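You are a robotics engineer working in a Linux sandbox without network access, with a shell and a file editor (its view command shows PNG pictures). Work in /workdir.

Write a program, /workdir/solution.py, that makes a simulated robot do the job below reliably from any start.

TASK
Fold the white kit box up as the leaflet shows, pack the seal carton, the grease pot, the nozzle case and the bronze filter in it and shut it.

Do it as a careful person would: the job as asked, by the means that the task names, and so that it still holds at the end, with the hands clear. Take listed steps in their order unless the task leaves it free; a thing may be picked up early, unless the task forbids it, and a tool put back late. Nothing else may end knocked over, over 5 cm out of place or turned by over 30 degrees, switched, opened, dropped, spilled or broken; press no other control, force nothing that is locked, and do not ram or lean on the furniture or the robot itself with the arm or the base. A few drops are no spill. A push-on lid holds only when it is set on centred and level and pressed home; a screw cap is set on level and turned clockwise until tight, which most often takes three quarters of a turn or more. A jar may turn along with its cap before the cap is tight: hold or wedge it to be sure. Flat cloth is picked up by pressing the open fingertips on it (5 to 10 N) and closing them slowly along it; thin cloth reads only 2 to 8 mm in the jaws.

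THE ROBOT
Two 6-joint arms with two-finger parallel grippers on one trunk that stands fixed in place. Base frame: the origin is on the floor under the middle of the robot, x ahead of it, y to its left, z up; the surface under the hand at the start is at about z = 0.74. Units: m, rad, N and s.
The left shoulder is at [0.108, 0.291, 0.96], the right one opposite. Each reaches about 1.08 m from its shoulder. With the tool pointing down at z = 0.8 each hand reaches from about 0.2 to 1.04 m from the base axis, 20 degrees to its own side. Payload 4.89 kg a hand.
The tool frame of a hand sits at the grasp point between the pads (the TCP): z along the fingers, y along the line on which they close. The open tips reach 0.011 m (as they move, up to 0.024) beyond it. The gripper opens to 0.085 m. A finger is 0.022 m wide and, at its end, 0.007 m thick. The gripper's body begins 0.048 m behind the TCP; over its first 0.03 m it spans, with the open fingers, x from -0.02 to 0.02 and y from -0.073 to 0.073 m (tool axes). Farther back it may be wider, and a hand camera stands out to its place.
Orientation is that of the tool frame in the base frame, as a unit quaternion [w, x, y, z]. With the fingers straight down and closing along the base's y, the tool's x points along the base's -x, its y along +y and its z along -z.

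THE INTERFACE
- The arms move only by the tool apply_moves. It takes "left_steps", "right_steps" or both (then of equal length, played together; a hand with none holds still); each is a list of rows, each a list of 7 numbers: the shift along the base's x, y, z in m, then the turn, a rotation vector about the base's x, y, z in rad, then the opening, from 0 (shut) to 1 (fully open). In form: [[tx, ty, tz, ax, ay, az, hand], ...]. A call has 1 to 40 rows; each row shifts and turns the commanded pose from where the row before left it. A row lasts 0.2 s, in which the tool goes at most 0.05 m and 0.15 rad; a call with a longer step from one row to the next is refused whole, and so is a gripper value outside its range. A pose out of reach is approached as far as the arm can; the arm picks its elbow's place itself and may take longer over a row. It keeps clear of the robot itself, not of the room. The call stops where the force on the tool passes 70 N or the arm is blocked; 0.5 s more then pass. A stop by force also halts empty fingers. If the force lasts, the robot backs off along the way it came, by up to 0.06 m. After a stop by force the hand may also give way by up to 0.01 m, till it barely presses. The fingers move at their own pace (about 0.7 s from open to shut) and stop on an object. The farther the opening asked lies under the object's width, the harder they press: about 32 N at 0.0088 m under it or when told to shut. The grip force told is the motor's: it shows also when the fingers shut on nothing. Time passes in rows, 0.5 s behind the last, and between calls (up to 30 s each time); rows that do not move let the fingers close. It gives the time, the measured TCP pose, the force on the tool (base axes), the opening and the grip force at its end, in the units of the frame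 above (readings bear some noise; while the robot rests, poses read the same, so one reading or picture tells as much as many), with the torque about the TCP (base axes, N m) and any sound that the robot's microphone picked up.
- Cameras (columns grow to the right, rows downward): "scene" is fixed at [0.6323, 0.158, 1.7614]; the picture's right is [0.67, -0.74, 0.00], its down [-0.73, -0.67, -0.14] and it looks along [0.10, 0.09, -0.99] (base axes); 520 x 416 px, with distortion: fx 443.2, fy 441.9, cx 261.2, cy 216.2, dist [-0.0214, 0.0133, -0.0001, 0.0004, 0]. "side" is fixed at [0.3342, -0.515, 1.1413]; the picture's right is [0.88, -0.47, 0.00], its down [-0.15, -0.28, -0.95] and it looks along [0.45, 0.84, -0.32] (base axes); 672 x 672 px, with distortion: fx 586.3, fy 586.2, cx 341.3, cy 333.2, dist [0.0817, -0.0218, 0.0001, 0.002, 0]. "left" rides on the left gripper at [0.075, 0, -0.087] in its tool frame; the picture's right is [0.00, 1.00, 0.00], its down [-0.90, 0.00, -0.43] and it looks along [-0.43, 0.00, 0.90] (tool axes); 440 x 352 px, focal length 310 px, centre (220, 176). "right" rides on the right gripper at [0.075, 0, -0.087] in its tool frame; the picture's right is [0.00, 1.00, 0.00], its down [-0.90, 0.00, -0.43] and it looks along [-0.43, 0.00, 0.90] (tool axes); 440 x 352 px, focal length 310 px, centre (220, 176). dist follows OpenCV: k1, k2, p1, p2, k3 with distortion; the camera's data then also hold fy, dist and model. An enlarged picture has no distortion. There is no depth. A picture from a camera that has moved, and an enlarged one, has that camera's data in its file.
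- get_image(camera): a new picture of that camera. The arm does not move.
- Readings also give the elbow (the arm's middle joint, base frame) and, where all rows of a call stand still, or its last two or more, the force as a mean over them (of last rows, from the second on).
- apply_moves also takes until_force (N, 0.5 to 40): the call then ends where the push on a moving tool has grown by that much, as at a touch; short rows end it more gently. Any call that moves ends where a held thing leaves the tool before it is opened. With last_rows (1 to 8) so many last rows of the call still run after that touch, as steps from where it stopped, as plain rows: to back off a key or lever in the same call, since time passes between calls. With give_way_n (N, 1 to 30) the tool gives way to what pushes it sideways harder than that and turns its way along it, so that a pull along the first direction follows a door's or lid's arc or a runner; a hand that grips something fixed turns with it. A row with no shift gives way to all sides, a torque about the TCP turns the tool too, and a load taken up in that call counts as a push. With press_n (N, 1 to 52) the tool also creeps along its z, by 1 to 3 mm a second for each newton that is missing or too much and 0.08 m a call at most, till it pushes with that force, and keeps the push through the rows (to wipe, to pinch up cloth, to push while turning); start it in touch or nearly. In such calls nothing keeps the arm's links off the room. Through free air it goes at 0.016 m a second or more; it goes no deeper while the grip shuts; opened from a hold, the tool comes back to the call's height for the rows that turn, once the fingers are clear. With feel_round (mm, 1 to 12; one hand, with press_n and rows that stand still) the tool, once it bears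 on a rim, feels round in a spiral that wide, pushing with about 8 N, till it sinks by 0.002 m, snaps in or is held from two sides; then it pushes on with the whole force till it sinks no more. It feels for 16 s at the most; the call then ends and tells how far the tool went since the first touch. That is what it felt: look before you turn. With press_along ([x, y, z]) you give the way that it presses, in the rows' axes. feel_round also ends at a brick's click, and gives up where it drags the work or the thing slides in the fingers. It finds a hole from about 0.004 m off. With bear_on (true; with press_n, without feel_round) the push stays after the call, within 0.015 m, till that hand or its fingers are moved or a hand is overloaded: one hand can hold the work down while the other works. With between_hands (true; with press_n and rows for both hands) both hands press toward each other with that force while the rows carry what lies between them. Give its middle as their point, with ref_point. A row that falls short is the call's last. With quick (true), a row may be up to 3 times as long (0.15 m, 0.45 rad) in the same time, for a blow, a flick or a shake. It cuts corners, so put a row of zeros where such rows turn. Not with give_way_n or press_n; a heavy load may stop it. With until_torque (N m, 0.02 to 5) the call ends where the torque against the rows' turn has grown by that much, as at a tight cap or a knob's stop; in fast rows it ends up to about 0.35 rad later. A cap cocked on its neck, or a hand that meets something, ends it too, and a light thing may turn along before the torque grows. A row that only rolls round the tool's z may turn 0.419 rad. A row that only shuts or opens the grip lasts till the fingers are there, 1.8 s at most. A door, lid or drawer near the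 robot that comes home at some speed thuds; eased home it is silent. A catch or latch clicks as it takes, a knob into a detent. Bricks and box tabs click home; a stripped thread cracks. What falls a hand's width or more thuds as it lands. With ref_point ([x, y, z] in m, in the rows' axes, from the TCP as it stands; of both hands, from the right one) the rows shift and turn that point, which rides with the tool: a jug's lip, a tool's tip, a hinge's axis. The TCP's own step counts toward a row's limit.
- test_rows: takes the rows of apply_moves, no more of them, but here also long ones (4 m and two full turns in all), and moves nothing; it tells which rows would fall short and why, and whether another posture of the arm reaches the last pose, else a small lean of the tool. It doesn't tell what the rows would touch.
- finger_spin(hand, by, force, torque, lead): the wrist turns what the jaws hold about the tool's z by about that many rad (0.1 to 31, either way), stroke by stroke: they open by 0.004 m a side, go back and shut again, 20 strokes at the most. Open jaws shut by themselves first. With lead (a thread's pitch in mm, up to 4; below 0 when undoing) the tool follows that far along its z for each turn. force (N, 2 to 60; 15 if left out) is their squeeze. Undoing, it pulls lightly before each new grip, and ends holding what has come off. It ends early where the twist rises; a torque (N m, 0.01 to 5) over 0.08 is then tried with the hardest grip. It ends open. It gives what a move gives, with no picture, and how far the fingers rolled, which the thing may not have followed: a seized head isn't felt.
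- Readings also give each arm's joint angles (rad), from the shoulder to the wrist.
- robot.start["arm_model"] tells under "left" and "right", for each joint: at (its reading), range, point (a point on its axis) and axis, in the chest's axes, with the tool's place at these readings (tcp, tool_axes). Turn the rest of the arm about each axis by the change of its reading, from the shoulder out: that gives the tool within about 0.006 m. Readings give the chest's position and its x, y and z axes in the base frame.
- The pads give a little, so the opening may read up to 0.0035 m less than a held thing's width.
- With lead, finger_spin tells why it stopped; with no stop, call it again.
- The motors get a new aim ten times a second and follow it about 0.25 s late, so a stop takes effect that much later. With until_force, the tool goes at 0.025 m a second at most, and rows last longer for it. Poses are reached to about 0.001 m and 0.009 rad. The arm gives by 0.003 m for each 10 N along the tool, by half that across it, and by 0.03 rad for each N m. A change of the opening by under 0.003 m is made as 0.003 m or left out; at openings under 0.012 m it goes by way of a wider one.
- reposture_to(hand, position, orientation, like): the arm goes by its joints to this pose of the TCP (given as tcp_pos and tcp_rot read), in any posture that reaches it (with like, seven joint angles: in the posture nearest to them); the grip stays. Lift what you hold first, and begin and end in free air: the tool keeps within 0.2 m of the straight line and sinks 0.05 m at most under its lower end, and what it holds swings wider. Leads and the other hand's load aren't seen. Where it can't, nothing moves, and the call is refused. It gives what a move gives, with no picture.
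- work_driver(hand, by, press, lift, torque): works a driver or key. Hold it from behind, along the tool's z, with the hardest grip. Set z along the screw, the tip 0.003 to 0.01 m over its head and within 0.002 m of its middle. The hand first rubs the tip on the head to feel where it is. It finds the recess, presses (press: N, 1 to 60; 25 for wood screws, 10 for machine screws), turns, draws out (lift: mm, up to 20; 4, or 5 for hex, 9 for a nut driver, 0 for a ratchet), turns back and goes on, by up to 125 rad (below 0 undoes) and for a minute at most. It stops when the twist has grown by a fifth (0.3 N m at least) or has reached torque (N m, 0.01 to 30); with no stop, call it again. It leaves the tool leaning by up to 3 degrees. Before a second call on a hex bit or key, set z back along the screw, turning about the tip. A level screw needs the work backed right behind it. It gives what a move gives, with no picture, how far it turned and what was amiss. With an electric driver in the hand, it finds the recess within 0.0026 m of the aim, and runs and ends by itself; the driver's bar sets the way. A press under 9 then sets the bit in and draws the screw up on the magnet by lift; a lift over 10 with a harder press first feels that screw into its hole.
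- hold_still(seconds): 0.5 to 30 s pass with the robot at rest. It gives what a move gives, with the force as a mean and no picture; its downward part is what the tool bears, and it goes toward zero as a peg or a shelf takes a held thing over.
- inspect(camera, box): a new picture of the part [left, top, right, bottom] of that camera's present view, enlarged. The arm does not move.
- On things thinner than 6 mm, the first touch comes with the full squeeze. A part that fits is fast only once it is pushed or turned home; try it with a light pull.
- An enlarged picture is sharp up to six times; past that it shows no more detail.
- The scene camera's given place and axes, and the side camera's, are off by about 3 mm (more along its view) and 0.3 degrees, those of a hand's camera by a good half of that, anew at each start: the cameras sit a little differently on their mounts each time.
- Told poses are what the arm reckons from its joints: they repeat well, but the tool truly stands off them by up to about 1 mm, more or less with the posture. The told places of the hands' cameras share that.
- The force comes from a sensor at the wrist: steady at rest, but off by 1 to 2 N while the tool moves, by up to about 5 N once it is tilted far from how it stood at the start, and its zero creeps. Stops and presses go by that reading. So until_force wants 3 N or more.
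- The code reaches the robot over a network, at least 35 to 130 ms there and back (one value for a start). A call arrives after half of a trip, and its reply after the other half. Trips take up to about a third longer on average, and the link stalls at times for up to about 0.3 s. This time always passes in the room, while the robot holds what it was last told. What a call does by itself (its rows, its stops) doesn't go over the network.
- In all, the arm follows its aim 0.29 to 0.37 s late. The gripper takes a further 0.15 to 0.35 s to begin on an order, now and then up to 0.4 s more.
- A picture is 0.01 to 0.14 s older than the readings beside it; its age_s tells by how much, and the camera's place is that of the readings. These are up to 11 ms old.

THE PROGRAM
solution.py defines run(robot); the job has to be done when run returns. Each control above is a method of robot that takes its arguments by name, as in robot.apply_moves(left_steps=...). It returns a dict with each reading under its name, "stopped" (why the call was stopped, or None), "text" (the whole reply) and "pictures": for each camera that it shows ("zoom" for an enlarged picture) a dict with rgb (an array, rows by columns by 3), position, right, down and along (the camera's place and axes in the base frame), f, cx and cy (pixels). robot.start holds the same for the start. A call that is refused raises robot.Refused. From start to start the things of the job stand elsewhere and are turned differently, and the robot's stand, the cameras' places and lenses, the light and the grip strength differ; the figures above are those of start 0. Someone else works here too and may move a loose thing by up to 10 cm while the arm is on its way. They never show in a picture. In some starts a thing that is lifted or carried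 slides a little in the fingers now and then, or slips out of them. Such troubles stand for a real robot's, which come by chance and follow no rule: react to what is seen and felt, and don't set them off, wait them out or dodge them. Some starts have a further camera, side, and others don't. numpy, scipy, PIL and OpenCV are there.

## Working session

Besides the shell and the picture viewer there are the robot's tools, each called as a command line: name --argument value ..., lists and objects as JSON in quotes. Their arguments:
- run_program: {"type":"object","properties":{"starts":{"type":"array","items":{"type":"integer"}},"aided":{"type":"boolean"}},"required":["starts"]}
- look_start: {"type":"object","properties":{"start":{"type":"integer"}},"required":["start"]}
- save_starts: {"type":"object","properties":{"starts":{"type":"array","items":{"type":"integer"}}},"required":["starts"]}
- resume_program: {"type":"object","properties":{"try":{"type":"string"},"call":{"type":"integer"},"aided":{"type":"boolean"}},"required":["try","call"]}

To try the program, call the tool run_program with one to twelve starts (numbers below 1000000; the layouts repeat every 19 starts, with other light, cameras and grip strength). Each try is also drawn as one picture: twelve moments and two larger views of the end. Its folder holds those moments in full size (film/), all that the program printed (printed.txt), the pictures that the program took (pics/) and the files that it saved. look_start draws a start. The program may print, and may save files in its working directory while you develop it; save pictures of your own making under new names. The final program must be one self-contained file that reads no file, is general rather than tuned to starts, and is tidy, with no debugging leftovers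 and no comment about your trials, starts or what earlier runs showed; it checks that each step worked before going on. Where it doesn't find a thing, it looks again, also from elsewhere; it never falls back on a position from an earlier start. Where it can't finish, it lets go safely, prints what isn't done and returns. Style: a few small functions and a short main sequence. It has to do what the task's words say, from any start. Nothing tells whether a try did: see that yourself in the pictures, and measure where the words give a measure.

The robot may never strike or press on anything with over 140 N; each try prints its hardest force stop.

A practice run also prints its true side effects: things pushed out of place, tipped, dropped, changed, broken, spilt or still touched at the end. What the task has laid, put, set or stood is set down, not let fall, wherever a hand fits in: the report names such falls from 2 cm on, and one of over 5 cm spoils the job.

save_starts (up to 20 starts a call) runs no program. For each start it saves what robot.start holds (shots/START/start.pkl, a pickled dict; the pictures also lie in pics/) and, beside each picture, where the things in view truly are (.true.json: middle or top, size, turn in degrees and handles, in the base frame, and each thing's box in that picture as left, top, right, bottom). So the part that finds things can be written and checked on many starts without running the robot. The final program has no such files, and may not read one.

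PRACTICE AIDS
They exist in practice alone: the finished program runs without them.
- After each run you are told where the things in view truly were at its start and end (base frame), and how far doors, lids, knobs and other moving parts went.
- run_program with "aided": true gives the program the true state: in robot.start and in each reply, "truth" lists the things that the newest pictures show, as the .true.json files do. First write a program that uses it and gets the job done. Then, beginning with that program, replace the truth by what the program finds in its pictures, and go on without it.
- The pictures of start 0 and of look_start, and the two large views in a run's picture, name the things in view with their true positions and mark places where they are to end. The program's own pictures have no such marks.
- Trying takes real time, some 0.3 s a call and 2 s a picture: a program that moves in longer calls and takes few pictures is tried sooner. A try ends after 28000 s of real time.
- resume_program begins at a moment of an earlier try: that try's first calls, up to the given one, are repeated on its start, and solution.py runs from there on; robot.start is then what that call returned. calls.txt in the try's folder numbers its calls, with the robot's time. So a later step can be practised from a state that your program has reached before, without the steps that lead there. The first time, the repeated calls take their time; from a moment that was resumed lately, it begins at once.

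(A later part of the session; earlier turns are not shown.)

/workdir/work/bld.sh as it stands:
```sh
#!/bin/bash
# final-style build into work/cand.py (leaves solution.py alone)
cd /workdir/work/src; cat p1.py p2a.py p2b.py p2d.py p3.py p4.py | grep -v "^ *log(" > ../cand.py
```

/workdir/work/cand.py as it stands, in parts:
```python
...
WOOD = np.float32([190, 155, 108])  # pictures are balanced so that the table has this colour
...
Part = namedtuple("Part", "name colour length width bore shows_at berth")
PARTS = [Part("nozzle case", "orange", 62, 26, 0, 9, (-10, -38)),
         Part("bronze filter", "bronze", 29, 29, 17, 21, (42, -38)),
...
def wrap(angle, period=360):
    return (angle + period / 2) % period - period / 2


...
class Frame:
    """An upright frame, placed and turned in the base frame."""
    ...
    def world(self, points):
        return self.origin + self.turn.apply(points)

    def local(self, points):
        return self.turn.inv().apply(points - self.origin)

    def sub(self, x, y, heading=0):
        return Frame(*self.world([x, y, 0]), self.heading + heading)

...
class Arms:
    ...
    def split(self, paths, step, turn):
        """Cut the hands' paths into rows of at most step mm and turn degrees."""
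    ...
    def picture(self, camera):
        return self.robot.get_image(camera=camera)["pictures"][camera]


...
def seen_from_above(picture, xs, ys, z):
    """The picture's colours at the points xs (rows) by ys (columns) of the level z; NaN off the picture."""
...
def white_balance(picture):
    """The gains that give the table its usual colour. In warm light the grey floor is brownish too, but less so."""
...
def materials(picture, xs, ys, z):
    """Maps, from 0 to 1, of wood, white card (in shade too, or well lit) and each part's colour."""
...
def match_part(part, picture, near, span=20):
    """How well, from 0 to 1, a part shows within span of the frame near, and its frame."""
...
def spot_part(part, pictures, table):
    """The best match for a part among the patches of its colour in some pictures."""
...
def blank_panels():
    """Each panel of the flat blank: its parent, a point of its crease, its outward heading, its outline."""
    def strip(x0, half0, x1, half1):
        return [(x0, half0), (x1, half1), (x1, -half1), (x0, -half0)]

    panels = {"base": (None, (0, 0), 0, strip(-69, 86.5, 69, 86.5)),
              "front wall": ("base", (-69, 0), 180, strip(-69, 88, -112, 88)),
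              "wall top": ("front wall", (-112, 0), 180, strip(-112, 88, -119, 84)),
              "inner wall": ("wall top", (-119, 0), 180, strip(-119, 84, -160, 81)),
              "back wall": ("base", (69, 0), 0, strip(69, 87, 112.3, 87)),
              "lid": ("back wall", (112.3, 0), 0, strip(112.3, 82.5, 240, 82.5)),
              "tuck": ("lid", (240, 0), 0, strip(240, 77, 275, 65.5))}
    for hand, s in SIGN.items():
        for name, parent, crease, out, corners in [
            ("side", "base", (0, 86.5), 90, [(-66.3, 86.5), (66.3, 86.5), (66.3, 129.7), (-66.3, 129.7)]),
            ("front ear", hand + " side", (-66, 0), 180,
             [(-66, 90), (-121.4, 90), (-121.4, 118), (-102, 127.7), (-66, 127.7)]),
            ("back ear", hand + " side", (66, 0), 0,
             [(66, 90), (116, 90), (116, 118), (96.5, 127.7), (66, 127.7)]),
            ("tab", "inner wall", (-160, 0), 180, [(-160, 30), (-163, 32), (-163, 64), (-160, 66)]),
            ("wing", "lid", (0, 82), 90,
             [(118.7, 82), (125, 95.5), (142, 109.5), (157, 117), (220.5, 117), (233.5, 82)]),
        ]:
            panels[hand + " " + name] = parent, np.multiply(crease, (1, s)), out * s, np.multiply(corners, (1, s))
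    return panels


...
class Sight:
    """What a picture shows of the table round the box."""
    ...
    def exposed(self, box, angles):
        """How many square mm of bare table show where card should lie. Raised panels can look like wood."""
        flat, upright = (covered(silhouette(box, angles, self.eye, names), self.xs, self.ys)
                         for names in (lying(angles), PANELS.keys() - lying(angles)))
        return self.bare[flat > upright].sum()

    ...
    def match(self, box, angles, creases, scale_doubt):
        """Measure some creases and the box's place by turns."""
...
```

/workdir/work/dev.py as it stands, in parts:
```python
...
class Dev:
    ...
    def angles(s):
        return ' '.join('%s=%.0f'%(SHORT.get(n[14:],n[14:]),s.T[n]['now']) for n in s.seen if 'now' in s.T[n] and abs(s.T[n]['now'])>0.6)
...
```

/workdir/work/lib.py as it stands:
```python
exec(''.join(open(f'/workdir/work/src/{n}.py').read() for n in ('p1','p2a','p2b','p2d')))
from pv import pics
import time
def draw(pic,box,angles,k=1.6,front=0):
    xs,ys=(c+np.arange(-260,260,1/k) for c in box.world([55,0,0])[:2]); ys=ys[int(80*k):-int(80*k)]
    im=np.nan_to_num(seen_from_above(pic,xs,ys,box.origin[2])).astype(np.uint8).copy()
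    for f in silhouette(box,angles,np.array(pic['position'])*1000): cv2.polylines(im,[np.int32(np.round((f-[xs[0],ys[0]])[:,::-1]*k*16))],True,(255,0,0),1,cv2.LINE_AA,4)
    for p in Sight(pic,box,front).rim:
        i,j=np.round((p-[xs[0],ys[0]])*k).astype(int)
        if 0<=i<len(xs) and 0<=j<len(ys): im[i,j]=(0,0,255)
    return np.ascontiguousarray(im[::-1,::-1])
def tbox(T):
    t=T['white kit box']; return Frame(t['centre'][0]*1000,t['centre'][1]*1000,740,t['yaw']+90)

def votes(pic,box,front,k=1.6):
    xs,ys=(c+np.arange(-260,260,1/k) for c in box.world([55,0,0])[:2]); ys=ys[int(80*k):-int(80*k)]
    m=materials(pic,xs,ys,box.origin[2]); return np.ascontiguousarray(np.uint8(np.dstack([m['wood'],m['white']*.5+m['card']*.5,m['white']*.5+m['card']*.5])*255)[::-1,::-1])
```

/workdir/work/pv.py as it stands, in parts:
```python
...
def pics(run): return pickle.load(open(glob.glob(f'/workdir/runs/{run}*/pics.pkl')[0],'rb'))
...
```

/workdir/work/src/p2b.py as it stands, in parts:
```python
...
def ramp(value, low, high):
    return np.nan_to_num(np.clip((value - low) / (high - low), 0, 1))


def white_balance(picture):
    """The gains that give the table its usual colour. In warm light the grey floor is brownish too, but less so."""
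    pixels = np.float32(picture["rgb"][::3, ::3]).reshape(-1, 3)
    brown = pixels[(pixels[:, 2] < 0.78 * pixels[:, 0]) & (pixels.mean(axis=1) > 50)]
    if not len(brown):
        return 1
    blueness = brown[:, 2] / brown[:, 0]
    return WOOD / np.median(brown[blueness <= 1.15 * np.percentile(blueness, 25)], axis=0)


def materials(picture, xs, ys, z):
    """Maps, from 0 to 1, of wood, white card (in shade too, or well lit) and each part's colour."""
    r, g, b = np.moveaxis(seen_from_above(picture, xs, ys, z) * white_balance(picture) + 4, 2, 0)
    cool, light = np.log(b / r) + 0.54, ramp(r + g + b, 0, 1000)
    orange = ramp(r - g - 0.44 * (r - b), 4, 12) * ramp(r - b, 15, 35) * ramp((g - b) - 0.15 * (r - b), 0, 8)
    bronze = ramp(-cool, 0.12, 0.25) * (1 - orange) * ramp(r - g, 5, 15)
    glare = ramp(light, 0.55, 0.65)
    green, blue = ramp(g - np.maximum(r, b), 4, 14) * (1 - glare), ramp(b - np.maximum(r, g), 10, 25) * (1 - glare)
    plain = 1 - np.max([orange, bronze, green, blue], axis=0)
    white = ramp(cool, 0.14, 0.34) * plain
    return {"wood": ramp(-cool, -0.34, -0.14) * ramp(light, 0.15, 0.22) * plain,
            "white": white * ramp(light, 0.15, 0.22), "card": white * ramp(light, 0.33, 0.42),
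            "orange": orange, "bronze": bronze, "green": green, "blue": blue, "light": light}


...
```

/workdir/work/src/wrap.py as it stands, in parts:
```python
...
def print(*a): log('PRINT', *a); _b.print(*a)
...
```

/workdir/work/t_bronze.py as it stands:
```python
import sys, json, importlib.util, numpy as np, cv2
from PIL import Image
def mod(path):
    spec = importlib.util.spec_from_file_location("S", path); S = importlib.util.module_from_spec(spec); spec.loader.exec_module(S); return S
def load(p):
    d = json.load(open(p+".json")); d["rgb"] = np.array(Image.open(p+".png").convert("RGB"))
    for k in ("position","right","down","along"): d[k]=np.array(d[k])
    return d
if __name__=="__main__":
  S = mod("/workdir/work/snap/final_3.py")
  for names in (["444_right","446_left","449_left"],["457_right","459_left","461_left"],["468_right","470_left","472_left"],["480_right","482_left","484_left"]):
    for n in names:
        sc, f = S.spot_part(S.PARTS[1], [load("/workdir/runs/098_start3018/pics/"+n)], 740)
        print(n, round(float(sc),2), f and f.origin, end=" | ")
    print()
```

View /workdir/work/v.png

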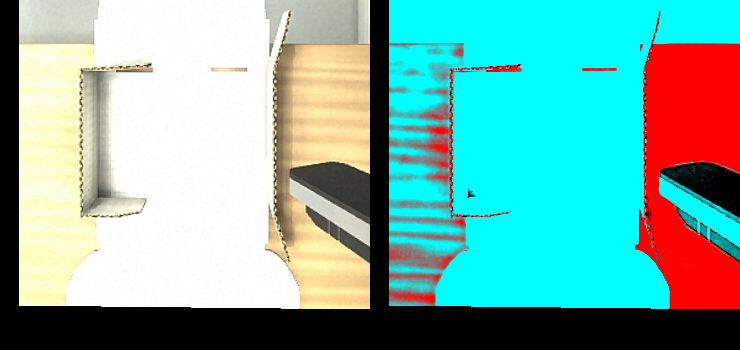

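```bash
cd /workdir/work; cat ev2.py | head -70; python3 - <<'EOF'
import glob,pickle,collections
c=collections.Counter()
for r in sorted(glob.glob("/workdir/runs/*/pics.pkl")):
    P=pickle.load(open(r,"rb"))
    n=sum(1 for p in P if p[1].startswith("view<look") and p[4])
    if n>15: print(r.split("/")[3],n,end="; ")
    if "097" in r:
        for p in P:
            if p[1].startswith("view<look"): c[p[1]]+=1
print(c)
EOF
```

```text
import sys
exec(open('lib.py').read())
log=lambda *a:None
import pickle,glob,multiprocessing as mp
NM={'right lid wing':'right wing','left lid wing':'left wing','lid flap':'tuck'}
def rimof(s,seen,keys):
    out=[]
    for k in keys:
        contours = cv2.findContours(np.uint8(seen[k] > 0.5), cv2.RETR_EXTERNAL, cv2.CHAIN_APPROX_NONE)[0]
        j, i = np.vstack([np.zeros((0, 2), int)] + [c[:, 0] for c in contours if len(c) > 300]).T
        b = cv2.dilate(s.bare, square(15))[i, j] > 0.7
        out.append(np.c_[s.xs[i], s.ys[j]][b & (i > 0)])
    return np.vstack(out)
def one(d):
    cv2.setNumThreads(1)
    st=sorted(glob.glob(d+'/state_*.pkl'),key=lambda s:int(s.split('_')[-1][:-4]))
    if len(st)<2: return []
    o,f,r,b,a,off,z=pickle.load(open(st[-1],'rb')); n0=int(st[1].split('_')[-1][:-4])+5
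    A={}; R=[]
    for k,(n,who,cam,p,T) in enumerate(pickle.load(open(d+'/pics.pkl','rb'))):
        for nm,t in T.items():
            if 'now' in t: A[NM.get(nm[14:],nm[14:])]=t['now']
        if not who.startswith('view<look') or n>=n0 or 'white kit box' not in T: continue
        c=np.degrees(np.arctan2(p['right'][1],p['right'][0]))+90
        p=dict(p); p['position']=p['position']+Frame(0,0,0,c-90).world(off)/1000; p['f']/=z
        tb=tbox(T); tb=Frame(*tb.origin[:2],o[2],tb.heading); s=Sight(p,tb,f); seen=materials(p,s.xs,s.ys,o[2]); row=[d[-10:],k]
        for keys in (['card'],['white'],['card','white']):
            s.rim=rimof(s,seen,keys); sh,bx,_=s.fit(tb.sub(2,-2,.5),{},.1)
            row.append([len(s.rim),sh,*tb.local(bx.origin)[:2],wrap(bx.heading-tb.heading)])
        R.append(row)
    return R
with mp.Pool() as P: R=sum(P.map(one,sorted(glob.glob('/workdir/runs/06[24]*')+glob.glob('/workdir/runs/05[79]*'))),[])
pickle.dump(R,open('ev2.pkl','wb'))
np.set_printoptions(precision=2,suppress=True)
for v in range(3):
    X=np.array([r[2+v] for r in R]); print(v,len(X),'n',np.percentile(X[:,0],[0,1,5,50]),'share',np.percentile(X[:,1],[0,1,5,50]),'mean',X[:,2:].mean(0),'sd',X[:,2:].std(0),'p99',np.percentile(abs(X[:,2:]-X[:,2:].mean(0)),99,axis=0),'max',abs(X[:,2:]).max(0))
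053_start22 16; 053_start32 16; 056_start19 17; 056_start26 17; 057_start19 31; 057_start22 40; 059_start19 41; 059_start35 21; 062_start26 39; 062_start32 30; 062_start35 39; 064_start20 44; 064_start21 39; 064_start24 45; 064_start29 46; 067_start23 38; 067_start27 39; 067_start28 41; 067_start31 38; 067_start33 39; 067_start34 45; 085_start1000 20; 085_start1002 21; 085_start1008 23; 097_start2007 35; 097_start2008 39; 097_start2010 36; 097_start2013 35; 097_start2014 36; 097_start2015 35; 097_start2016 35; 097_start2017 35; Counter({'view<look<look_across': 129, 'view<look<parts_packed': 41, 'view<look<blank_in_place': 28, 'view<look<calibrate': 16, 'view<look<front_locked': 16, 'view<look<tuck_up': 16, 'view<look<lid_up': 16, 'view<look<lid_shut': 16, 'view<look<fold_front_wall': 8})
```

```bash
cd /workdir/work; cat > t_exp.py <<'EOF'
import numpy as np, glob, collections
from PIL import Image
from t_bronze import mod
S=mod("cand.py")
out=[]
for r in sorted(glob.glob("/workdir/runs/*")):
    ps=sorted(glob.glob(r+"/pics/*_left.png"))
    if len(ps)<35: continue
    v=np.array([S.WOOD/S.white_balance({"rgb":np.array(Image.open(p).convert("RGB"))}) for p in ps[::2]])
    out.append((np.percentile(v[:,1],95),v[:,1].min(),np.median(v[:,2]/v[:,0]),np.median(v[:,1]/v[:,0]),r.split("/")[-1]))
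out.sort()
print(len(out))
for o in out[:5]+out[len(out)//2:len(out)//2+1]+out[-8:]: print("%.0f %.0f b/r %.2f g/r %.2f %s"%o)
a=np.array([o[:4] for o in out]); print(np.percentile(a,[0,5,50,95,100],axis=0).round(2))
EOF
python3 t_exp.py
```

```text
78
124 92 b/r 0.60 g/r 0.83 098_start3006
128 92 b/r 0.49 g/r 0.77 098_start3012
129 94 b/r 0.52 g/r 0.77 097_start2016
130 97 b/r 0.51 g/r 0.77 067_start28
134 103 b/r 0.54 g/r 0.80 084_start997
156 114 b/r 0.62 g/r 0.83 053_start22
177 127 b/r 0.52 g/r 0.79 084_start996
178 118 b/r 0.59 g/r 0.83 098_start3014
179 120 b/r 0.54 g/r 0.81 097_start2007
181 120 b/r 0.55 g/r 0.81 068_start1001
183 118 b/r 0.59 g/r 0.84 084_start1020
195 126 b/r 0.64 g/r 0.86 100_start4009
196 141 b/r 0.56 g/r 0.82 097_start2008
211 173 b/r 0.59 g/r 0.85 100_start4023
[[123.85  90.     0.49   0.76]
 [133.44  93.7    0.5    0.77]
 [156.05 110.     0.57   0.81]
 [181.36 127.     0.63   0.86]
 [211.   173.     0.66   0.87]]
```

```bash
cd /workdir/work; cat > t_looks.py <<'EOF'
"""collect looks with truth -> looks.pkl"""
import glob, pickle, numpy as np
from t_bronze import mod, load
S=mod("cand.py")
NM={'right lid wing':'right wing','left lid wing':'left wing','lid flap':'tuck'}
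def nominal(A):
    N={}
    for h in S.HANDS:
        up=A.get(h+" side",0)>45
        N[h+" side"]=90*up
        for e in (" front ear"," back ear"): N[h+e]=86 if A.get(h+e,0)>40 else -20*up
        N[h+" wing"]=95*(A.get(h+" wing",0)>45)
    if A.get("front wall",0)>80: N.update(dict.fromkeys(["front wall","wall top","inner wall","left front ear","right front ear"],90))
    if A.get("tuck",0)>25: N["tuck"]=56
    if A.get("back wall",0)>20: N.update({"back wall":41,"lid":5})
    if A.get("back wall",0)>70: N.update({"back wall":90,"lid":90,"tuck":90})
    return N
L=[]
for d in sorted(glob.glob("/workdir/runs/097_*")):
    st=sorted(glob.glob(d+'/state_*.pkl'),key=lambda s:int(s.split('_')[-1][:-4]))
    o,f,r,b,a,off,z=pickle.load(open(st[-1],'rb')); A={}
    for n,who,cam,p,T in pickle.load(open(d+'/pics.pkl','rb')):
        for nm,t in T.items():
            if 'now' in t: A[NM.get(nm[14:],nm[14:])]=t['now']
        if not who.startswith('view<look') or 'white kit box' not in T: continue
        t=T['white kit box']; box=S.Frame(t['centre'][0]*1000,t['centre'][1]*1000,o[2],t['yaw']+90)
        c=round((np.degrees(np.arctan2(p['right'][1],p['right'][0]))+90)%360/45)*45
        p=dict(p); p['position']=p['position']+S.Frame(0,0,0,c-90).world(off)/1000; p['f']/=z
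        x=box.local(np.array(p['position'])*1000)[0]; k=who.split("<")[2]; h="right" if c==270 else "left"
        if k=="look_across":
            cr=[h+" front ear"] if x<-50 else [h+" side"] if x<50 else [h+" side",h+" back ear"] if x<75 else [h+" wing"]
        else: cr={"parts_packed":["back wall","lid"],"front_locked":["front wall"],"tuck_up":["tuck"],"lid_up":["back wall","lid"],"lid_shut":["lid"] if A.get("back wall",0)>70 else ["back wall","lid"]}.get(k,[])
        if k in("calibrate",) or (k=="parts_packed" and sum(l[0]==d[-9:] and l[1]==k for l in L)>0 ) or (k=="blank_in_place" and sum(l[0]==d[-9:] and l[1]==k for l in L)>0): continue
        L.append((d[-9:],k,p,(*box.origin,box.heading),f,cr,dict(A),nominal(A)))
def hand(run,name,box,cr,A):
    L.append((run,"real",load(f"/workdir/runs/{run}/pics/{name}"),box,494,cr,A,nominal(A)))
A={"left side":88,"right side":88,"left front ear":-17,"left back ear":-17,"right front ear":-30,"right back ear":-30}
hand("100_start4023","197_left",(584,160,740,0),["right front ear"],A); hand("100_start4023","199_left",(584,160,740,0),["right side","right back ear"],A)
hand("098_start3016","157_left",(580,161,740,-1),["right front ear"],{**A,"right front ear":-15})
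A={**A,"right front ear":88,"right back ear":88}
for a,b in (("219","221"),("276","278")):
    hand("100_start4023",a+"_left",(584,160,740,0),["right front ear"],A); hand("100_start4023",b+"_left",(584,160,740,0),["right side","right back ear"],A)
pickle.dump(L,open("looks.pkl","wb")); print(len(L))
EOF
python3 t_looks.py; cat > t_stress.py <<'EOF'
import sys, pickle, numpy as np, cv2, collections
from t_bronze import mod
from multiprocessing import Pool
S=mod(sys.argv[1]); R0=mod("snap/final_4.py"); L=pickle.load(open("looks.pkl","rb")); VAR=sys.argv[2].split(",")
lev=collections.defaultdict(list)
for l in L: lev[l[0]].append(R0.WOOD/R0.white_balance(l[2]))
def variant(l,v):
    w=np.array(lev[l[0]]); top=np.percentile(w[:,1],95); m=np.median(w,0); rgb=np.float32(l[2]["rgb"])
    if v=="orig": return l[2]
    def cast(br,gr):
        g=np.array([1,gr/(m[1]/m[0]),br/(m[2]/m[0])]); return g/g.min()
    g={"b215":215/top,"b235":235/top,"dark":110/top}.get(v)
    if v=="warm": g=cast(.46,.745)
    if v=="warmb": g=cast(.48,.76); g=g*max(1,205/top/g[1])
    if v=="cool": g=cast(.69,.88)
    return {**l[2],"rgb":np.uint8(np.clip(rgb*g,0,255))}
TH={"side":82,"ear":55,"front wall":80,"wing":88,"tuck":32,"back wall":25,"lid":84}
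def one(a):
    cv2.setNumThreads(1); i,v=a; run,k,_,b,front,cr,A,N=l=L[i]
    box=S.Frame(*b); s=S.Sight(variant(l,v),box,front); m=s.match(box.sub(1.5,-1.5,.4),N,cr,.1)
    e=box.local(m.box.origin)[:2]; bad=[]
    if not m.sound: bad.append("unsound rim%d exp%d"%(len(s.rim),s.exposed(m.box,m.angles)))
    if np.abs(e).max()>4 or abs(S.wrap(m.box.heading-box.heading))>1.5: bad.append("off %.0f %.0f %.1f"%(*e,S.wrap(m.box.heading-box.heading)))
    for c in cr:
        t=next(t for n,t in TH.items() if c.endswith(n))
        if (m.angles[c]>t)!=(A.get(c,0)>t) and abs(m.angles[c]-A.get(c,0))>4: bad.append("%s %d/%d"%(c,m.angles[c],A.get(c,0)))
    return v,i,run,k,bad,e
jobs=[(i,v) for v in VAR for i,l in enumerate(L) if (l[1]!="real" or v=="orig") and (v=="orig" or l[0][-1] in "7836")]
res=Pool(2).map(one,jobs,4)
for v in VAR:
    r=[x for x in res if x[0]==v]; b=[x for x in r if x[4]]; e=np.array([x[5] for x in r])
    print("==",v,len(r),"bad",len(b),"mean",e.mean(0).round(2),"sd",e.std(0).round(2))
    for x in b[:int(sys.argv[3]) if len(sys.argv)>3 else 9]: print("  ",x[1],x[2][-4:],x[3],L[x[1]][5],*x[4])
EOF
time timeout 570 python3 t_stress.py cand.py orig,b215,warmb
```

```text
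224
== orig 224 bad 55 mean [0.43 0.22] sd [1.81 1.55]
   2 2007 look_across ['right side'] right side 87/0
   4 2007 look_across ['left side'] left side 86/0
   7 2007 look_across ['right front ear'] right front ear 70/-13
   11 2007 look_across ['left front ear'] left front ear 73/-24
   12 2007 look_across ['left side', 'left back ear'] left back ear 80/-24
   17 2007 look_across ['right wing'] right wing 95/0
   19 2007 look_across ['left wing'] left wing 96/0
   23 2007 lid_up ['back wall', 'lid'] back wall 39/0
   26 2007 lid_shut ['back wall', 'lid'] off 6 1 0.2
== b215 135 bad 39 mean [ 0.56 -0.49] sd [2.84 3.43]
   2 2007 look_across ['right side'] right side 87/0
   4 2007 look_across ['left side'] left side 86/0
   7 2007 look_across ['right front ear'] right front ear 69/-13
   11 2007 look_across ['left front ear'] left front ear 69/-24
   12 2007 look_across ['left side', 'left back ear'] left back ear 81/-24
   17 2007 look_across ['right wing'] right wing 95/0
   23 2007 lid_up ['back wall', 'lid'] back wall 40/0
   24 2007 parts_packed ['back wall', 'lid'] off 9 -9 -1.0
   26 2007 lid_shut ['back wall', 'lid'] off 9 0 0.1 lid 83/92
== warmb 135 bad 39 mean [ 0.48 -0.56] sd [3.56 3.66]
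   2 2007 look_across ['right side'] right side 87/0
   4 2007 look_across ['left side'] left side 88/0
   7 2007 look_across ['right front ear'] right front ear 70/-13
   11 2007 look_across ['left front ear'] left front ear 71/-24
   12 2007 look_across ['left side', 'left back ear'] left back ear 81/-24
   17 2007 look_across ['right wing'] right wing 95/0
   19 2007 look_across ['left wing'] unsound rim2441 exp808 off -6 -8 -2.2
   23 2007 lid_up ['back wall', 'lid'] back wall 40/0
   24 2007 parts_packed ['back wall', 'lid'] off 6 -8 -1.0
real	1m32.749s
user	2m54.078s
sys	0m8.147s
```

```bash
cd /workdir/work; python3 - <<'EOF'
s=open("t_looks.py").read()
s=s.replace("""        for nm,t in T.items():
            if 'now' in t: A[NM.get(nm[14:],nm[14:])]=t['now']
""","")
s=s.replace("""        if k in("calibrate",)""","""        cnt[d,k,tuple(cr[-1:])]+=1; second=cnt[d,k,tuple(cr[-1:])]>1
        if k=="lid_shut" and second: cr=["lid"]; A.update({"back wall":90,"lid":90})
        elif k=="lid_shut" and cr==["lid"]: pass
        if cr:
            if second and k in ("look_across","front_locked","tuck_up","lid_up"):
                if "ear" in cr[-1]: A.update({h+" front ear":86,h+" back ear":86})
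                elif k=="lid_up": A["back wall"]=41
                else: A[cr[-1]]=90
            m=S.Sight(p,box,f).match(box,nominal(A),cr,.1); A.update({c:m.angles[c] for c in cr})
        if k in("calibrate",)""").replace("L=[]","import collections; cnt=collections.Counter(); L=[]")
open("t_looks.py","w").write(s)
EOF
python3 t_looks.py; time timeout 450 python3 t_stress.py cand.py orig,b215,b235,warm,warmb,cool,dark 12
```

```text
224
== orig 224 bad 11 mean [0.27 0.3 ] sd [1.54 1.68]
   53 2008 lid_shut ['lid'] off -0 8 -0.4
   81 2010 lid_shut ['lid'] off 1 4 -0.1
   108 2013 lid_shut ['lid'] off 1 4 0.0
   162 2015 lid_shut ['lid'] off 1 4 -0.1
   189 2016 lid_shut ['lid'] off -0 6 0.4
   216 2017 lid_shut ['lid'] off 1 4 -0.0
   217 4023 real ['right front ear'] off -7 3 -0.4
   220 4023 real ['right front ear'] off -6 2 -0.4 right front ear -41/88
   221 4023 real ['right side', 'right back ear'] right side 16/88 right back ear 14/88
   222 4023 real ['right front ear'] off -6 2 -0.6 right front ear -41/88
   223 4023 real ['right side', 'right back ear'] right side 22/88 right back ear 4/88
== b215 135 bad 15 mean [ 0.34 -0.4 ] sd [2.48 3.5 ]
   19 2007 look_across ['left wing'] left wing 85/96
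   24 2007 parts_packed ['back wall', 'lid'] off 9 -9 -1.0
   47 2008 tuck_up ['tuck'] off -7 -5 -0.6
   50 2008 lid_up ['back wall', 'lid'] unsound rim2288 exp0 off -14 -6 1.2
   53 2008 lid_shut ['lid'] off -0 -31 -0.1
   108 2013 lid_shut ['lid'] off 1 4 0.0
   165 2016 look_across ['right side'] right side 31/88
   169 2016 look_across ['right side', 'right back ear'] right side 34/88
   170 2016 look_across ['right front ear'] right front ear -41/78
   171 2016 look_across ['right side', 'right back ear'] right side 25/88 right back ear 6/86
   183 2016 tuck_up ['tuck'] off -4 -5 0.9
   186 2016 lid_up ['back wall', 'lid'] off -8 -4 1.8
== b235 135 bad 29 mean [ 0.74 -1.03] sd [7.74 4.35]
   11 2007 look_across ['left front ear'] unsound rim2040 exp109 off 17 -8 1.0 left front ear 9/79
   14 2007 fold_front_wall [] off -5 -6 -0.5
   19 2007 look_across ['left wing'] unsound rim2829 exp1582 off -3 -12 -4.4 left wing 77/96
   23 2007 lid_up ['back wall', 'lid'] off 8 -9 0.7
   40 2008 front_locked ['front wall'] front wall 81/-1
   44 2008 look_across ['right wing'] off 2 -4 -0.4
   47 2008 tuck_up ['tuck'] unsound rim1124 exp320 off -3 -5 -0.2
   50 2008 lid_up ['back wall', 'lid'] off -8 -3 1.1
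   52 2008 lid_shut ['back wall', 'lid'] off -1 2 -2.2
   53 2008 lid_shut ['lid'] off -0 11 -0.3 lid 66/89
   91 2013 look_across ['left front ear'] unsound rim2534 exp274 off -1 -9 -0.9
   104 2013 lid_up ['back wall', 'lid'] unsound rim2915 exp28 off -8 -2 -2.0
== warm 135 bad 14 mean [ 0.33 -0.65] sd [2.9  4.21]
   24 2007 parts_packed ['back wall', 'lid'] off 6 -8 -1.2
   26 2007 lid_shut ['lid'] off 1 4 0.2
   36 2008 look_across ['left front ear'] unsound rim962 exp4125 off -2 0 -5.1 left front ear 76/-24
   38 2008 look_across ['left front ear'] unsound rim638 exp3706 off -6 -14 -0.2
   47 2008 tuck_up ['tuck'] unsound rim1316 exp503 off -7 -5 -0.1
   48 2008 tuck_up ['tuck'] off -20 -8 -0.4 tuck 3/57
   50 2008 lid_up ['back wall', 'lid'] off -8 -3 1.0
   52 2008 lid_shut ['back wall', 'lid'] off 4 -4 -1.1
   53 2008 lid_shut ['lid'] off 0 -38 0.6
   106 2013 parts_packed ['back wall', 'lid'] off 11 -11 -1.4
   107 2013 lid_shut ['back wall', 'lid'] off 14 -14 -1.4
   108 2013 lid_shut ['lid'] off 1 5 0.0
== warmb 135 bad 16 mean [ 0.31 -0.48] sd [3.14 3.74]
   19 2007 look_across ['left wing'] unsound rim2441 exp808 off -6 -8 -2.2 left wing 86/96
   24 2007 parts_packed ['back wall', 'lid'] off 6 -8 -1.0
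   36 2008 look_across ['left front ear'] unsound rim489 exp1455 off 10 12 -5.0 left front ear 69/-24
   38 2008 look_across ['left front ear'] unsound rim615 exp1791
   47 2008 tuck_up ['tuck'] off -4 -2 -0.6
   50 2008 lid_up ['back wall', 'lid'] off -11 -4 1.2
   53 2008 lid_shut ['lid'] off 0 -29 0.2
   106 2013 parts_packed ['back wall', 'lid'] off 12 -12 -1.3
   108 2013 lid_shut ['lid'] off 1 5 0.0
   169 2016 look_across ['right side', 'right back ear'] right side 35/88
   171 2016 look_across ['right side', 'right back ear'] right side 24/88 right back ear 6/86
   184 2016 tuck_up ['tuck'] off -18 -10 0.2 tuck 30/53
== cool 135 bad 12 mean [0.33 0.43] sd [1.36 1.73]
   9 2007 look_across ['left front ear'] unsound rim1054 exp2285
   11 2007 look_across ['left front ear'] unsound rim708 exp785
   30 2008 look_across ['left side'] unsound rim1690 exp3116
   38 2008 look_across ['left front ear'] unsound rim963 exp1056
   45 2008 look_across ['left wing'] unsound rim1618 exp468
   53 2008 lid_shut ['lid'] off -0 7 -0.3
   91 2013 look_across ['left front ear'] unsound rim925 exp2759
   92 2013 look_across ['left side', 'left back ear'] unsound rim1674 exp824
   93 2013 look_across ['left front ear'] unsound rim684 exp611
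   100 2013 look_across ['left wing'] unsound rim1339 exp578
   189 2016 lid_shut ['lid'] off -0 6 0.4
   216 2017 lid_shut ['lid'] off 1 4 -0.0
== dark 135 bad 4 mean [0.34 0.43] sd [1.39 1.78]
   53 2008 lid_shut ['lid'] off -0 7 -0.3
   108 2013 lid_shut ['lid'] off 1 6 0.0
   189 2016 lid_shut ['lid'] off -0 6 0.4
   216 2017 lid_shut ['lid'] off 1 4 -0.0
real	2m45.889s
user	5m13.638s
sys	0m14.933s
```

```bash
cd /workdir/work; python3 - <<'EOF'
s=open("src/p2b.py").read()
old='''    r, g, b = np.moveaxis(seen_from_above(picture, xs, ys, z) * white_balance(picture) + 4, 2, 0)
    cool, light = np.log(b / r) + 0.54, ramp(r + g + b, 0, 1000)
'''
new='''    raw, gain = seen_from_above(picture, xs, ys, z), white_balance(picture)
    r, g, b = np.moveaxis(raw * gain + 4, 2, 0)
    cool, light = np.log(b / r) + 0.54, ramp(r + g + b, 0, 1000)
    # Where red is overexposed, only card has this much blue.
    whiteness = ramp(raw[..., 2] - min(V * gain[0] / gain[2], 250), -25, -5)
    cool += ramp(raw[..., 0], 244, 251) * (np.minimum(cool, 0.1) * (1 - whiteness) + 0.45 * whiteness - cool)
'''.replace("V *","228 *")
assert old in s
s=s.replace(old,new)
s=s.replace('''    brown = pixels[(pixels[:, 2] < 0.78 * pixels[:, 0]) & (pixels.mean(axis=1) > 50)]
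    if not len(brown):
        return 1
''','''    brown = pixels[(pixels[:, 2] < 0.78 * pixels[:, 0]) & (pixels.mean(axis=1) > 50) & (pixels[:, 0] < 250)]
    if not len(brown):
        return np.ones(3)
''')
open("src/p2b.py","w").write(s)
EOF
./bld.sh; sed -i 's/if np.abs(e).max()>4 or/if np.abs(e).max()>(10 if cr==["lid"] else 4) or/' t_stress.py; time timeout 550 python3 t_stress.py cand.py orig,b215,b235,warm,warmb,cool,dark 12
```

```text
== orig 224 bad 4 mean [0.3  0.28] sd [1.48 1.65]
   217 4023 real ['right front ear'] off -6 3 -0.1
   218 4023 real ['right side', 'right back ear'] off -4 -1 1.0
   220 4023 real ['right front ear'] off -4 3 0.1
   222 4023 real ['right front ear'] off -4 4 -0.3
== b215 135 bad 2 mean [0.38 0.39] sd [1.35 1.8 ]
   171 2016 look_across ['right side', 'right back ear'] right back ear -36/86
   197 2017 look_across ['right front ear'] right front ear -7/78
== b235 135 bad 14 mean [-0.24 -1.29] sd [ 7.78 10.17]
   18 2007 look_across ['left wing'] unsound rim2645 exp572
   24 2007 parts_packed ['back wall', 'lid'] unsound rim3603 exp0 off 9 -10 -1.3
   37 2008 look_across ['left side', 'left back ear'] unsound rim3474 exp1484 off -11 -16 2.5 left side 74/86
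   50 2008 lid_up ['back wall', 'lid'] unsound rim3415 exp557 off -14 -16 4.1 back wall 24/40
   53 2008 lid_shut ['lid'] unsound rim1900 exp0 off -0 -31 -0.4
   165 2016 look_across ['right side'] right side 31/88
   169 2016 look_across ['right side', 'right back ear'] right side 27/88
   170 2016 look_across ['right front ear'] right front ear -41/78
   171 2016 look_across ['right side', 'right back ear'] right side 28/88 right back ear 6/86
   178 2016 front_locked ['front wall'] off 14 -5 0.1 front wall 77/87
   186 2016 lid_up ['back wall', 'lid'] off -9 -5 1.9
   187 2016 parts_packed ['back wall', 'lid'] unsound rim2345 exp1562 off -85 -110 -4.2
== warm 135 bad 9 mean [-0.75 -0.4 ] sd [9.92 5.2 ]
   9 2007 look_across ['left front ear'] unsound rim964 exp19880 off -47 -44 11.0 left front ear 70/-28
   11 2007 look_across ['left front ear'] unsound rim144 exp33971
   34 2008 look_across ['right front ear'] unsound rim828 exp9886 off 8 8 0.7
   36 2008 look_across ['left front ear'] unsound rim1118 exp12188 off -70 -11 2.2 left front ear 72/-24
   38 2008 look_across ['left front ear'] unsound rim1342 exp13729 off -55 -27 9.9
   40 2008 front_locked ['front wall'] unsound rim584 exp5130 off -9 -18 -0.3
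   91 2013 look_across ['left front ear'] unsound rim764 exp19682 off -24 -3 9.1 left front ear 72/-27
   93 2013 look_across ['left front ear'] unsound rim168 exp24477
   172 2016 look_across ['left front ear'] unsound rim376 exp14378 off 48 6 2.6
== warmb 135 bad 5 mean [-1.15 -0.42] sd [9.4  5.93]
   9 2007 look_across ['left front ear'] unsound rim1070 exp14776 off -42 -48 23.6 left front ear 70/-28
   11 2007 look_across ['left front ear'] unsound rim802 exp25715 off 12 13 -3.7
   36 2008 look_across ['left front ear'] unsound rim1126 exp12023 off -67 -9 4.6 left front ear 72/-24
   38 2008 look_across ['left front ear'] unsound rim1316 exp13802 off -55 -27 9.9
   91 2013 look_across ['left front ear'] unsound rim826 exp19760 off -49 -33 16.8 left front ear 72/-27
== cool 135 bad 0 mean [0.34 0.43] sd [1.36 1.73]
== dark 135 bad 0 mean [0.34 0.43] sd [1.39 1.78]
real	2m54.595s
user	5m37.815s
sys	0m7.592s
```

```bash
cd /workdir/work; python3 - <<'EOF'
s=open("src/p2b.py").read()
a=s.index("def white_balance"); b=s.index("def materials")
s=s[:a]+'''def white_balance(picture):
    """The gains that give the table its usual colour. In warm light the grey floor is brownish too, but less so."""
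    pixels = np.float32(picture["rgb"][::3, ::3]).reshape(-1, 3)
    blueness = pixels[:, 2] / (pixels[:, 0] + 1)
    brown = (blueness > 0.36) & (blueness < 0.78) & (pixels.mean(axis=1) > 50)
    if not brown.any():
        return np.ones(3)
    wood = pixels[brown & (blueness < 1.2 * np.percentile(blueness[brown], 15))]
    return WOOD / np.median(wood[wood[:, 0] <= max(249, np.percentile(wood[:, 0], 10))], axis=0)


'''+s[b:]
open("src/p2b.py","w").write(s)
EOF
./bld.sh; time timeout 550 python3 t_stress.py cand.py orig,b215,b235,warm,warmb,cool,dark 14
```

```text
== orig 224 bad 4 mean [0.28 0.29] sd [1.51 1.66]
   217 4023 real ['right front ear'] off -6 3 -0.1
   218 4023 real ['right side', 'right back ear'] off -4 -1 1.0
   220 4023 real ['right front ear'] off -5 3 -0.1
   222 4023 real ['right front ear'] off -4 4 -0.3
== b215 135 bad 2 mean [0.37 0.39] sd [1.33 1.77]
   171 2016 look_across ['right side', 'right back ear'] right back ear -36/86
   197 2017 look_across ['right front ear'] right front ear -4/78
== b235 135 bad 15 mean [-0.25  0.05] sd [8.51 3.65]
   18 2007 look_across ['left wing'] unsound rim2131 exp1260 off 4 0 -0.3
   19 2007 look_across ['left wing'] unsound rim1472 exp935 off 5 -3 -0.7
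   24 2007 parts_packed ['back wall', 'lid'] unsound rim3603 exp0 off 9 -10 -1.3
   37 2008 look_across ['left side', 'left back ear'] unsound rim3233 exp147 off 0 -7 2.3 left side 74/86
   50 2008 lid_up ['back wall', 'lid'] unsound rim3415 exp557 off -14 -16 4.1 back wall 24/40
   165 2016 look_across ['right side'] right side 30/88
   169 2016 look_across ['right side', 'right back ear'] right side 29/88
   170 2016 look_across ['right front ear'] right front ear -41/78
   171 2016 look_across ['right side', 'right back ear'] right side 29/88 right back ear 6/86
   178 2016 front_locked ['front wall'] off 15 -5 0.1 front wall 76/87
   186 2016 lid_up ['back wall', 'lid'] unsound rim2971 exp0 off -11 -7 2.2
   187 2016 parts_packed ['back wall', 'lid'] unsound rim2641 exp2433 off -94 27 13.2
   188 2016 lid_shut ['back wall', 'lid'] off 5 -6 -2.2
   197 2017 look_across ['right front ear'] off 5 -4 0.2 right front ear -14/78
== warm 135 bad 2 mean [0.45 0.29] sd [1.62 2.  ]
   25 2007 lid_shut ['back wall', 'lid'] off 9 -10 -0.9
   36 2008 look_across ['left front ear'] unsound rim1098 exp1483 off 5 1 -2.5
== warmb 135 bad 0 mean [0.37 0.37] sd [1.34 1.81]
== cool 135 bad 0 mean [0.32 0.43] sd [1.35 1.71]
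== dark 135 bad 0 mean [0.32 0.44] sd [1.39 1.76]
real	2m43.851s
user	5m16.599s
sys	0m7.548s
```

```bash
cd /workdir/work; cat > t_pstress.py <<'EOF'
import sys, pickle, numpy as np, cv2, collections
from t_bronze import mod
from multiprocessing import Pool
S=mod(sys.argv[1]); R0=mod("snap/final_4.py"); VAR=sys.argv[2].split(",")
D=[d for d in pickle.load(open("set.pkl","rb")) if d[0].startswith("097")]
lev=collections.defaultdict(list)
for d in D: lev[d[0],d[3]].append(R0.WOOD/R0.white_balance(d[4]))
def variant(d,v):
    w=np.array(lev[d[0],d[3]]); top=np.percentile(w[:,1],95); m=np.median(w,0); rgb=np.float32(d[4]["rgb"])
    if v=="orig": return d[4]
    def cast(br,gr):
        g=np.array([1,gr/(m[1]/m[0]),br/(m[2]/m[0])]); return g/g.min()
    g={"b200":200/top,"b215":215/top,"dark":110/top}.get(v)
    if v=="warm": g=cast(.46,.745)
    if v=="cool": g=cast(.69,.88)
    return {**d[4],"rgb":np.uint8(np.clip(rgb*g,0,255))}
charts=[i for i,d in enumerate(D) if d[3]=="right" and "find_parts" in d[2]]
sel=[]
for run in sorted({d[0] for d in D}):
    c=[i for i in charts if D[i][0]==run]; sel+=[c[0],c[-4],c[-1]]
def one(a):
    cv2.setNumThreads(1); i,v=a; T={k:t for j in range(3) for k,t in D[i+j][5].items()}; out=[]
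    if D[i][2].startswith("carry"):
        tip=np.array(D[i][4]["position"])*1000+150*np.array(D[i][4]["along"]); T=D[i][5]
        part=min((p for p in S.PARTS if p.name in T),key=lambda p:np.linalg.norm(np.array(T[p.name]["centre"][:2])*1000-tip[:2]))
        c=np.array(T[part.name]["centre"])*1000; sc,f=S.match_part(part,variant(D[i],v),S.Frame(c[0]+3,c[1]-3,740),12)
        return [(v,"close",part.name,sc,np.linalg.norm(f.origin[:2]-c[:2]),i)]
    pics=[variant(D[i+j],v) for j in range(3)]
    for part in S.PARTS:
        sc,f=S.spot_part(part,pics,740)
        out.append((v,"chart",part.name,sc,np.linalg.norm(f.origin[:2]-np.array(T[part.name]["centre"][:2])*1000) if f else 999,i))
    return out
close=[i for i,d in enumerate(D[:-2]) if d[2].startswith("carry")]
res=sum(Pool(2).map(one,[(i,v) for v in VAR for i in sel+close],2),[])
for v in VAR:
    for kind in ("chart","close"):
        print("%-5s %s"%(v,kind),end=" ")
        for part in S.PARTS:
            r=[x for x in res if x[:3]==(v,kind,part.name)]; s=np.array([x[3] for x in r]); e=np.array([x[4] for x in r])
            print("| %s %.2f %.2f %.2f e%.0f"%(part.name[:6],*np.percentile(s,[0,10,50]),e.max()),end=" ")
        print()
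pickle.dump(res,open("pstress.pkl","wb"))
EOF
time timeout 570 python3 t_pstress.py cand.py orig,b200,b215,warm,cool,dark
```

```text
orig  chart | nozzle 0.65 0.73 0.90 e6 | bronze 0.75 0.80 0.97 e4 | seal c 0.83 0.86 0.96 e5 | grease 0.75 0.89 0.97 e4 
orig  close | nozzle 0.25 0.60 0.92 e4 | bronze 0.77 0.80 0.89 e5 | seal c 0.84 0.87 0.91 e5 | grease 0.89 0.91 0.97 e3 
b200  chart | nozzle 0.43 0.53 0.73 e5 | bronze 0.75 0.80 0.91 e6 | seal c 0.84 0.91 0.95 e6 | grease 0.77 0.91 0.97 e4 
b200  close | nozzle 0.14 0.33 0.53 e8 | bronze 0.77 0.85 0.90 e5 | seal c 0.84 0.86 0.90 e5 | grease 0.89 0.91 0.97 e3 
b215  chart | nozzle 0.39 0.40 0.50 e21 | bronze 0.00 0.79 0.91 e999 | seal c 0.83 0.91 0.96 e6 | grease 0.78 0.92 0.97 e4 
b215  close | nozzle 0.09 0.32 0.38 e9 | bronze 0.77 0.86 0.90 e5 | seal c 0.84 0.86 0.90 e5 | grease 0.89 0.91 0.97 e3 
warm  chart | nozzle 0.00 0.49 0.79 e999 | bronze 0.00 0.79 0.91 e999 | seal c 0.83 0.88 0.96 e5 | grease 0.75 0.89 0.97 e4 
warm  close | nozzle 0.25 0.33 0.77 e7 | bronze 0.77 0.84 0.89 e5 | seal c 0.84 0.86 0.90 e5 | grease 0.89 0.91 0.97 e3 
cool  chart | nozzle 0.63 0.73 0.91 e6 | bronze 0.75 0.80 0.96 e4 | seal c 0.83 0.86 0.96 e5 | grease 0.75 0.89 0.96 e4 
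cool  close | nozzle 0.25 0.59 0.93 e4 | bronze 0.77 0.80 0.89 e4 | seal c 0.85 0.86 0.91 e5 | grease 0.89 0.91 0.96 e3 
dark  chart | nozzle 0.60 0.73 0.91 e6 | bronze 0.75 0.80 0.97 e4 | seal c 0.82 0.86 0.96 e5 | grease 0.75 0.89 0.96 e4 
dark  close | nozzle 0.25 0.56 0.92 e4 | bronze 0.75 0.77 0.88 e4 | seal c 0.84 0.86 0.90 e5 | grease 0.89 0.91 0.97 e3 
real	3m33.402s
user	6m47.500s
sys	0m14.027s
```

```bash
cd /workdir/work; cat > t_noz2.py <<'EOF'
import sys; sys.argv=["x","cand.py","orig"]
src=open("t_pstress.py").read(); exec(src[:src.index("charts=")])
from PIL import Image, ImageDraw
res=pickle.load(open("pstress.pkl","rb")); sel=[]
for v,kind,n in (("orig","close",2),("b200","close",3),("b215","chart",3),("warm","chart",2)):
    sel+=sorted([x for x in res if x[:3]==(v,kind,"nozzle case")],key=lambda x:x[3])[:n]
rows=[[],[],[]]
for v,kind,_,sc,e,i in sel:
    T={k:t for j in range(3 if kind=="chart" else 1) for k,t in D[i+j][5].items()}; c=np.array(T["nozzle case"]["centre"])*1000
    j=i if kind=="close" else min(range(i,i+3),key=lambda j:abs(D[j][4]["position"][1]*1000+40-c[1]))
    p=variant(D[j],v); xs,ys=(a+np.arange(-43,43,.66) for a in c[:2])
    raw=np.nan_to_num(S.seen_from_above(p,xs,ys,749)); m=S.materials(p,xs,ys,749)
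    im=Image.fromarray(np.uint8(np.clip(raw,0,255))); ImageDraw.Draw(im).text((1,1),"%.2f %s %s"%(sc,v,D[i][0][-4:]),fill=(0,0,255)); rows[0].append(np.array(im))
    rows[1].append(np.uint8(255*np.dstack([m["orange"],m["bronze"],m["card"]])))
    rows[2].append(np.uint8(255*np.dstack([m["wood"],m["white"],m["white"]])))
    q=raw[50:80,50:80].reshape(-1,3); print(v,q[np.argsort(q[:,2])[[40,250]]].round().tolist(), (S.WOOD/S.white_balance(p)).round())
Image.fromarray(np.vstack([np.hstack(r) for r in rows])).save("v.png")
EOF
python3 t_noz2.py
```

```text
orig [[0.0, 0.0, 0.0], [0.0, 0.0, 0.0]] [155. 123.  82.]
orig [[243.0, 119.0, 14.0], [247.0, 150.0, 47.0]] [230. 188. 130.]
b200 [[0.0, 0.0, 0.0], [0.0, 0.0, 0.0]] [206. 163. 110.]
b200 [[255.0, 163.0, 30.0], [255.0, 170.0, 61.0]] [212. 156. 103.]
b200 [[255.0, 163.0, 41.0], [255.0, 161.0, 56.0]] [209. 157. 104.]
b215 [[255.0, 229.0, 132.0], [255.0, 255.0, 180.0]] [236. 177. 120.]
b215 [[255.0, 245.0, 177.0], [255.0, 252.0, 193.0]] [232. 185. 123.]
b215 [[255.0, 252.0, 189.0], [255.0, 255.0, 214.0]] [235. 189. 126.]
warm [[255.0, 235.0, 142.0], [255.0, 255.0, 188.0]] [233. 172. 105.]
warm [[255.0, 215.0, 147.0], [255.0, 252.0, 184.0]] [231. 171. 103.]
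```

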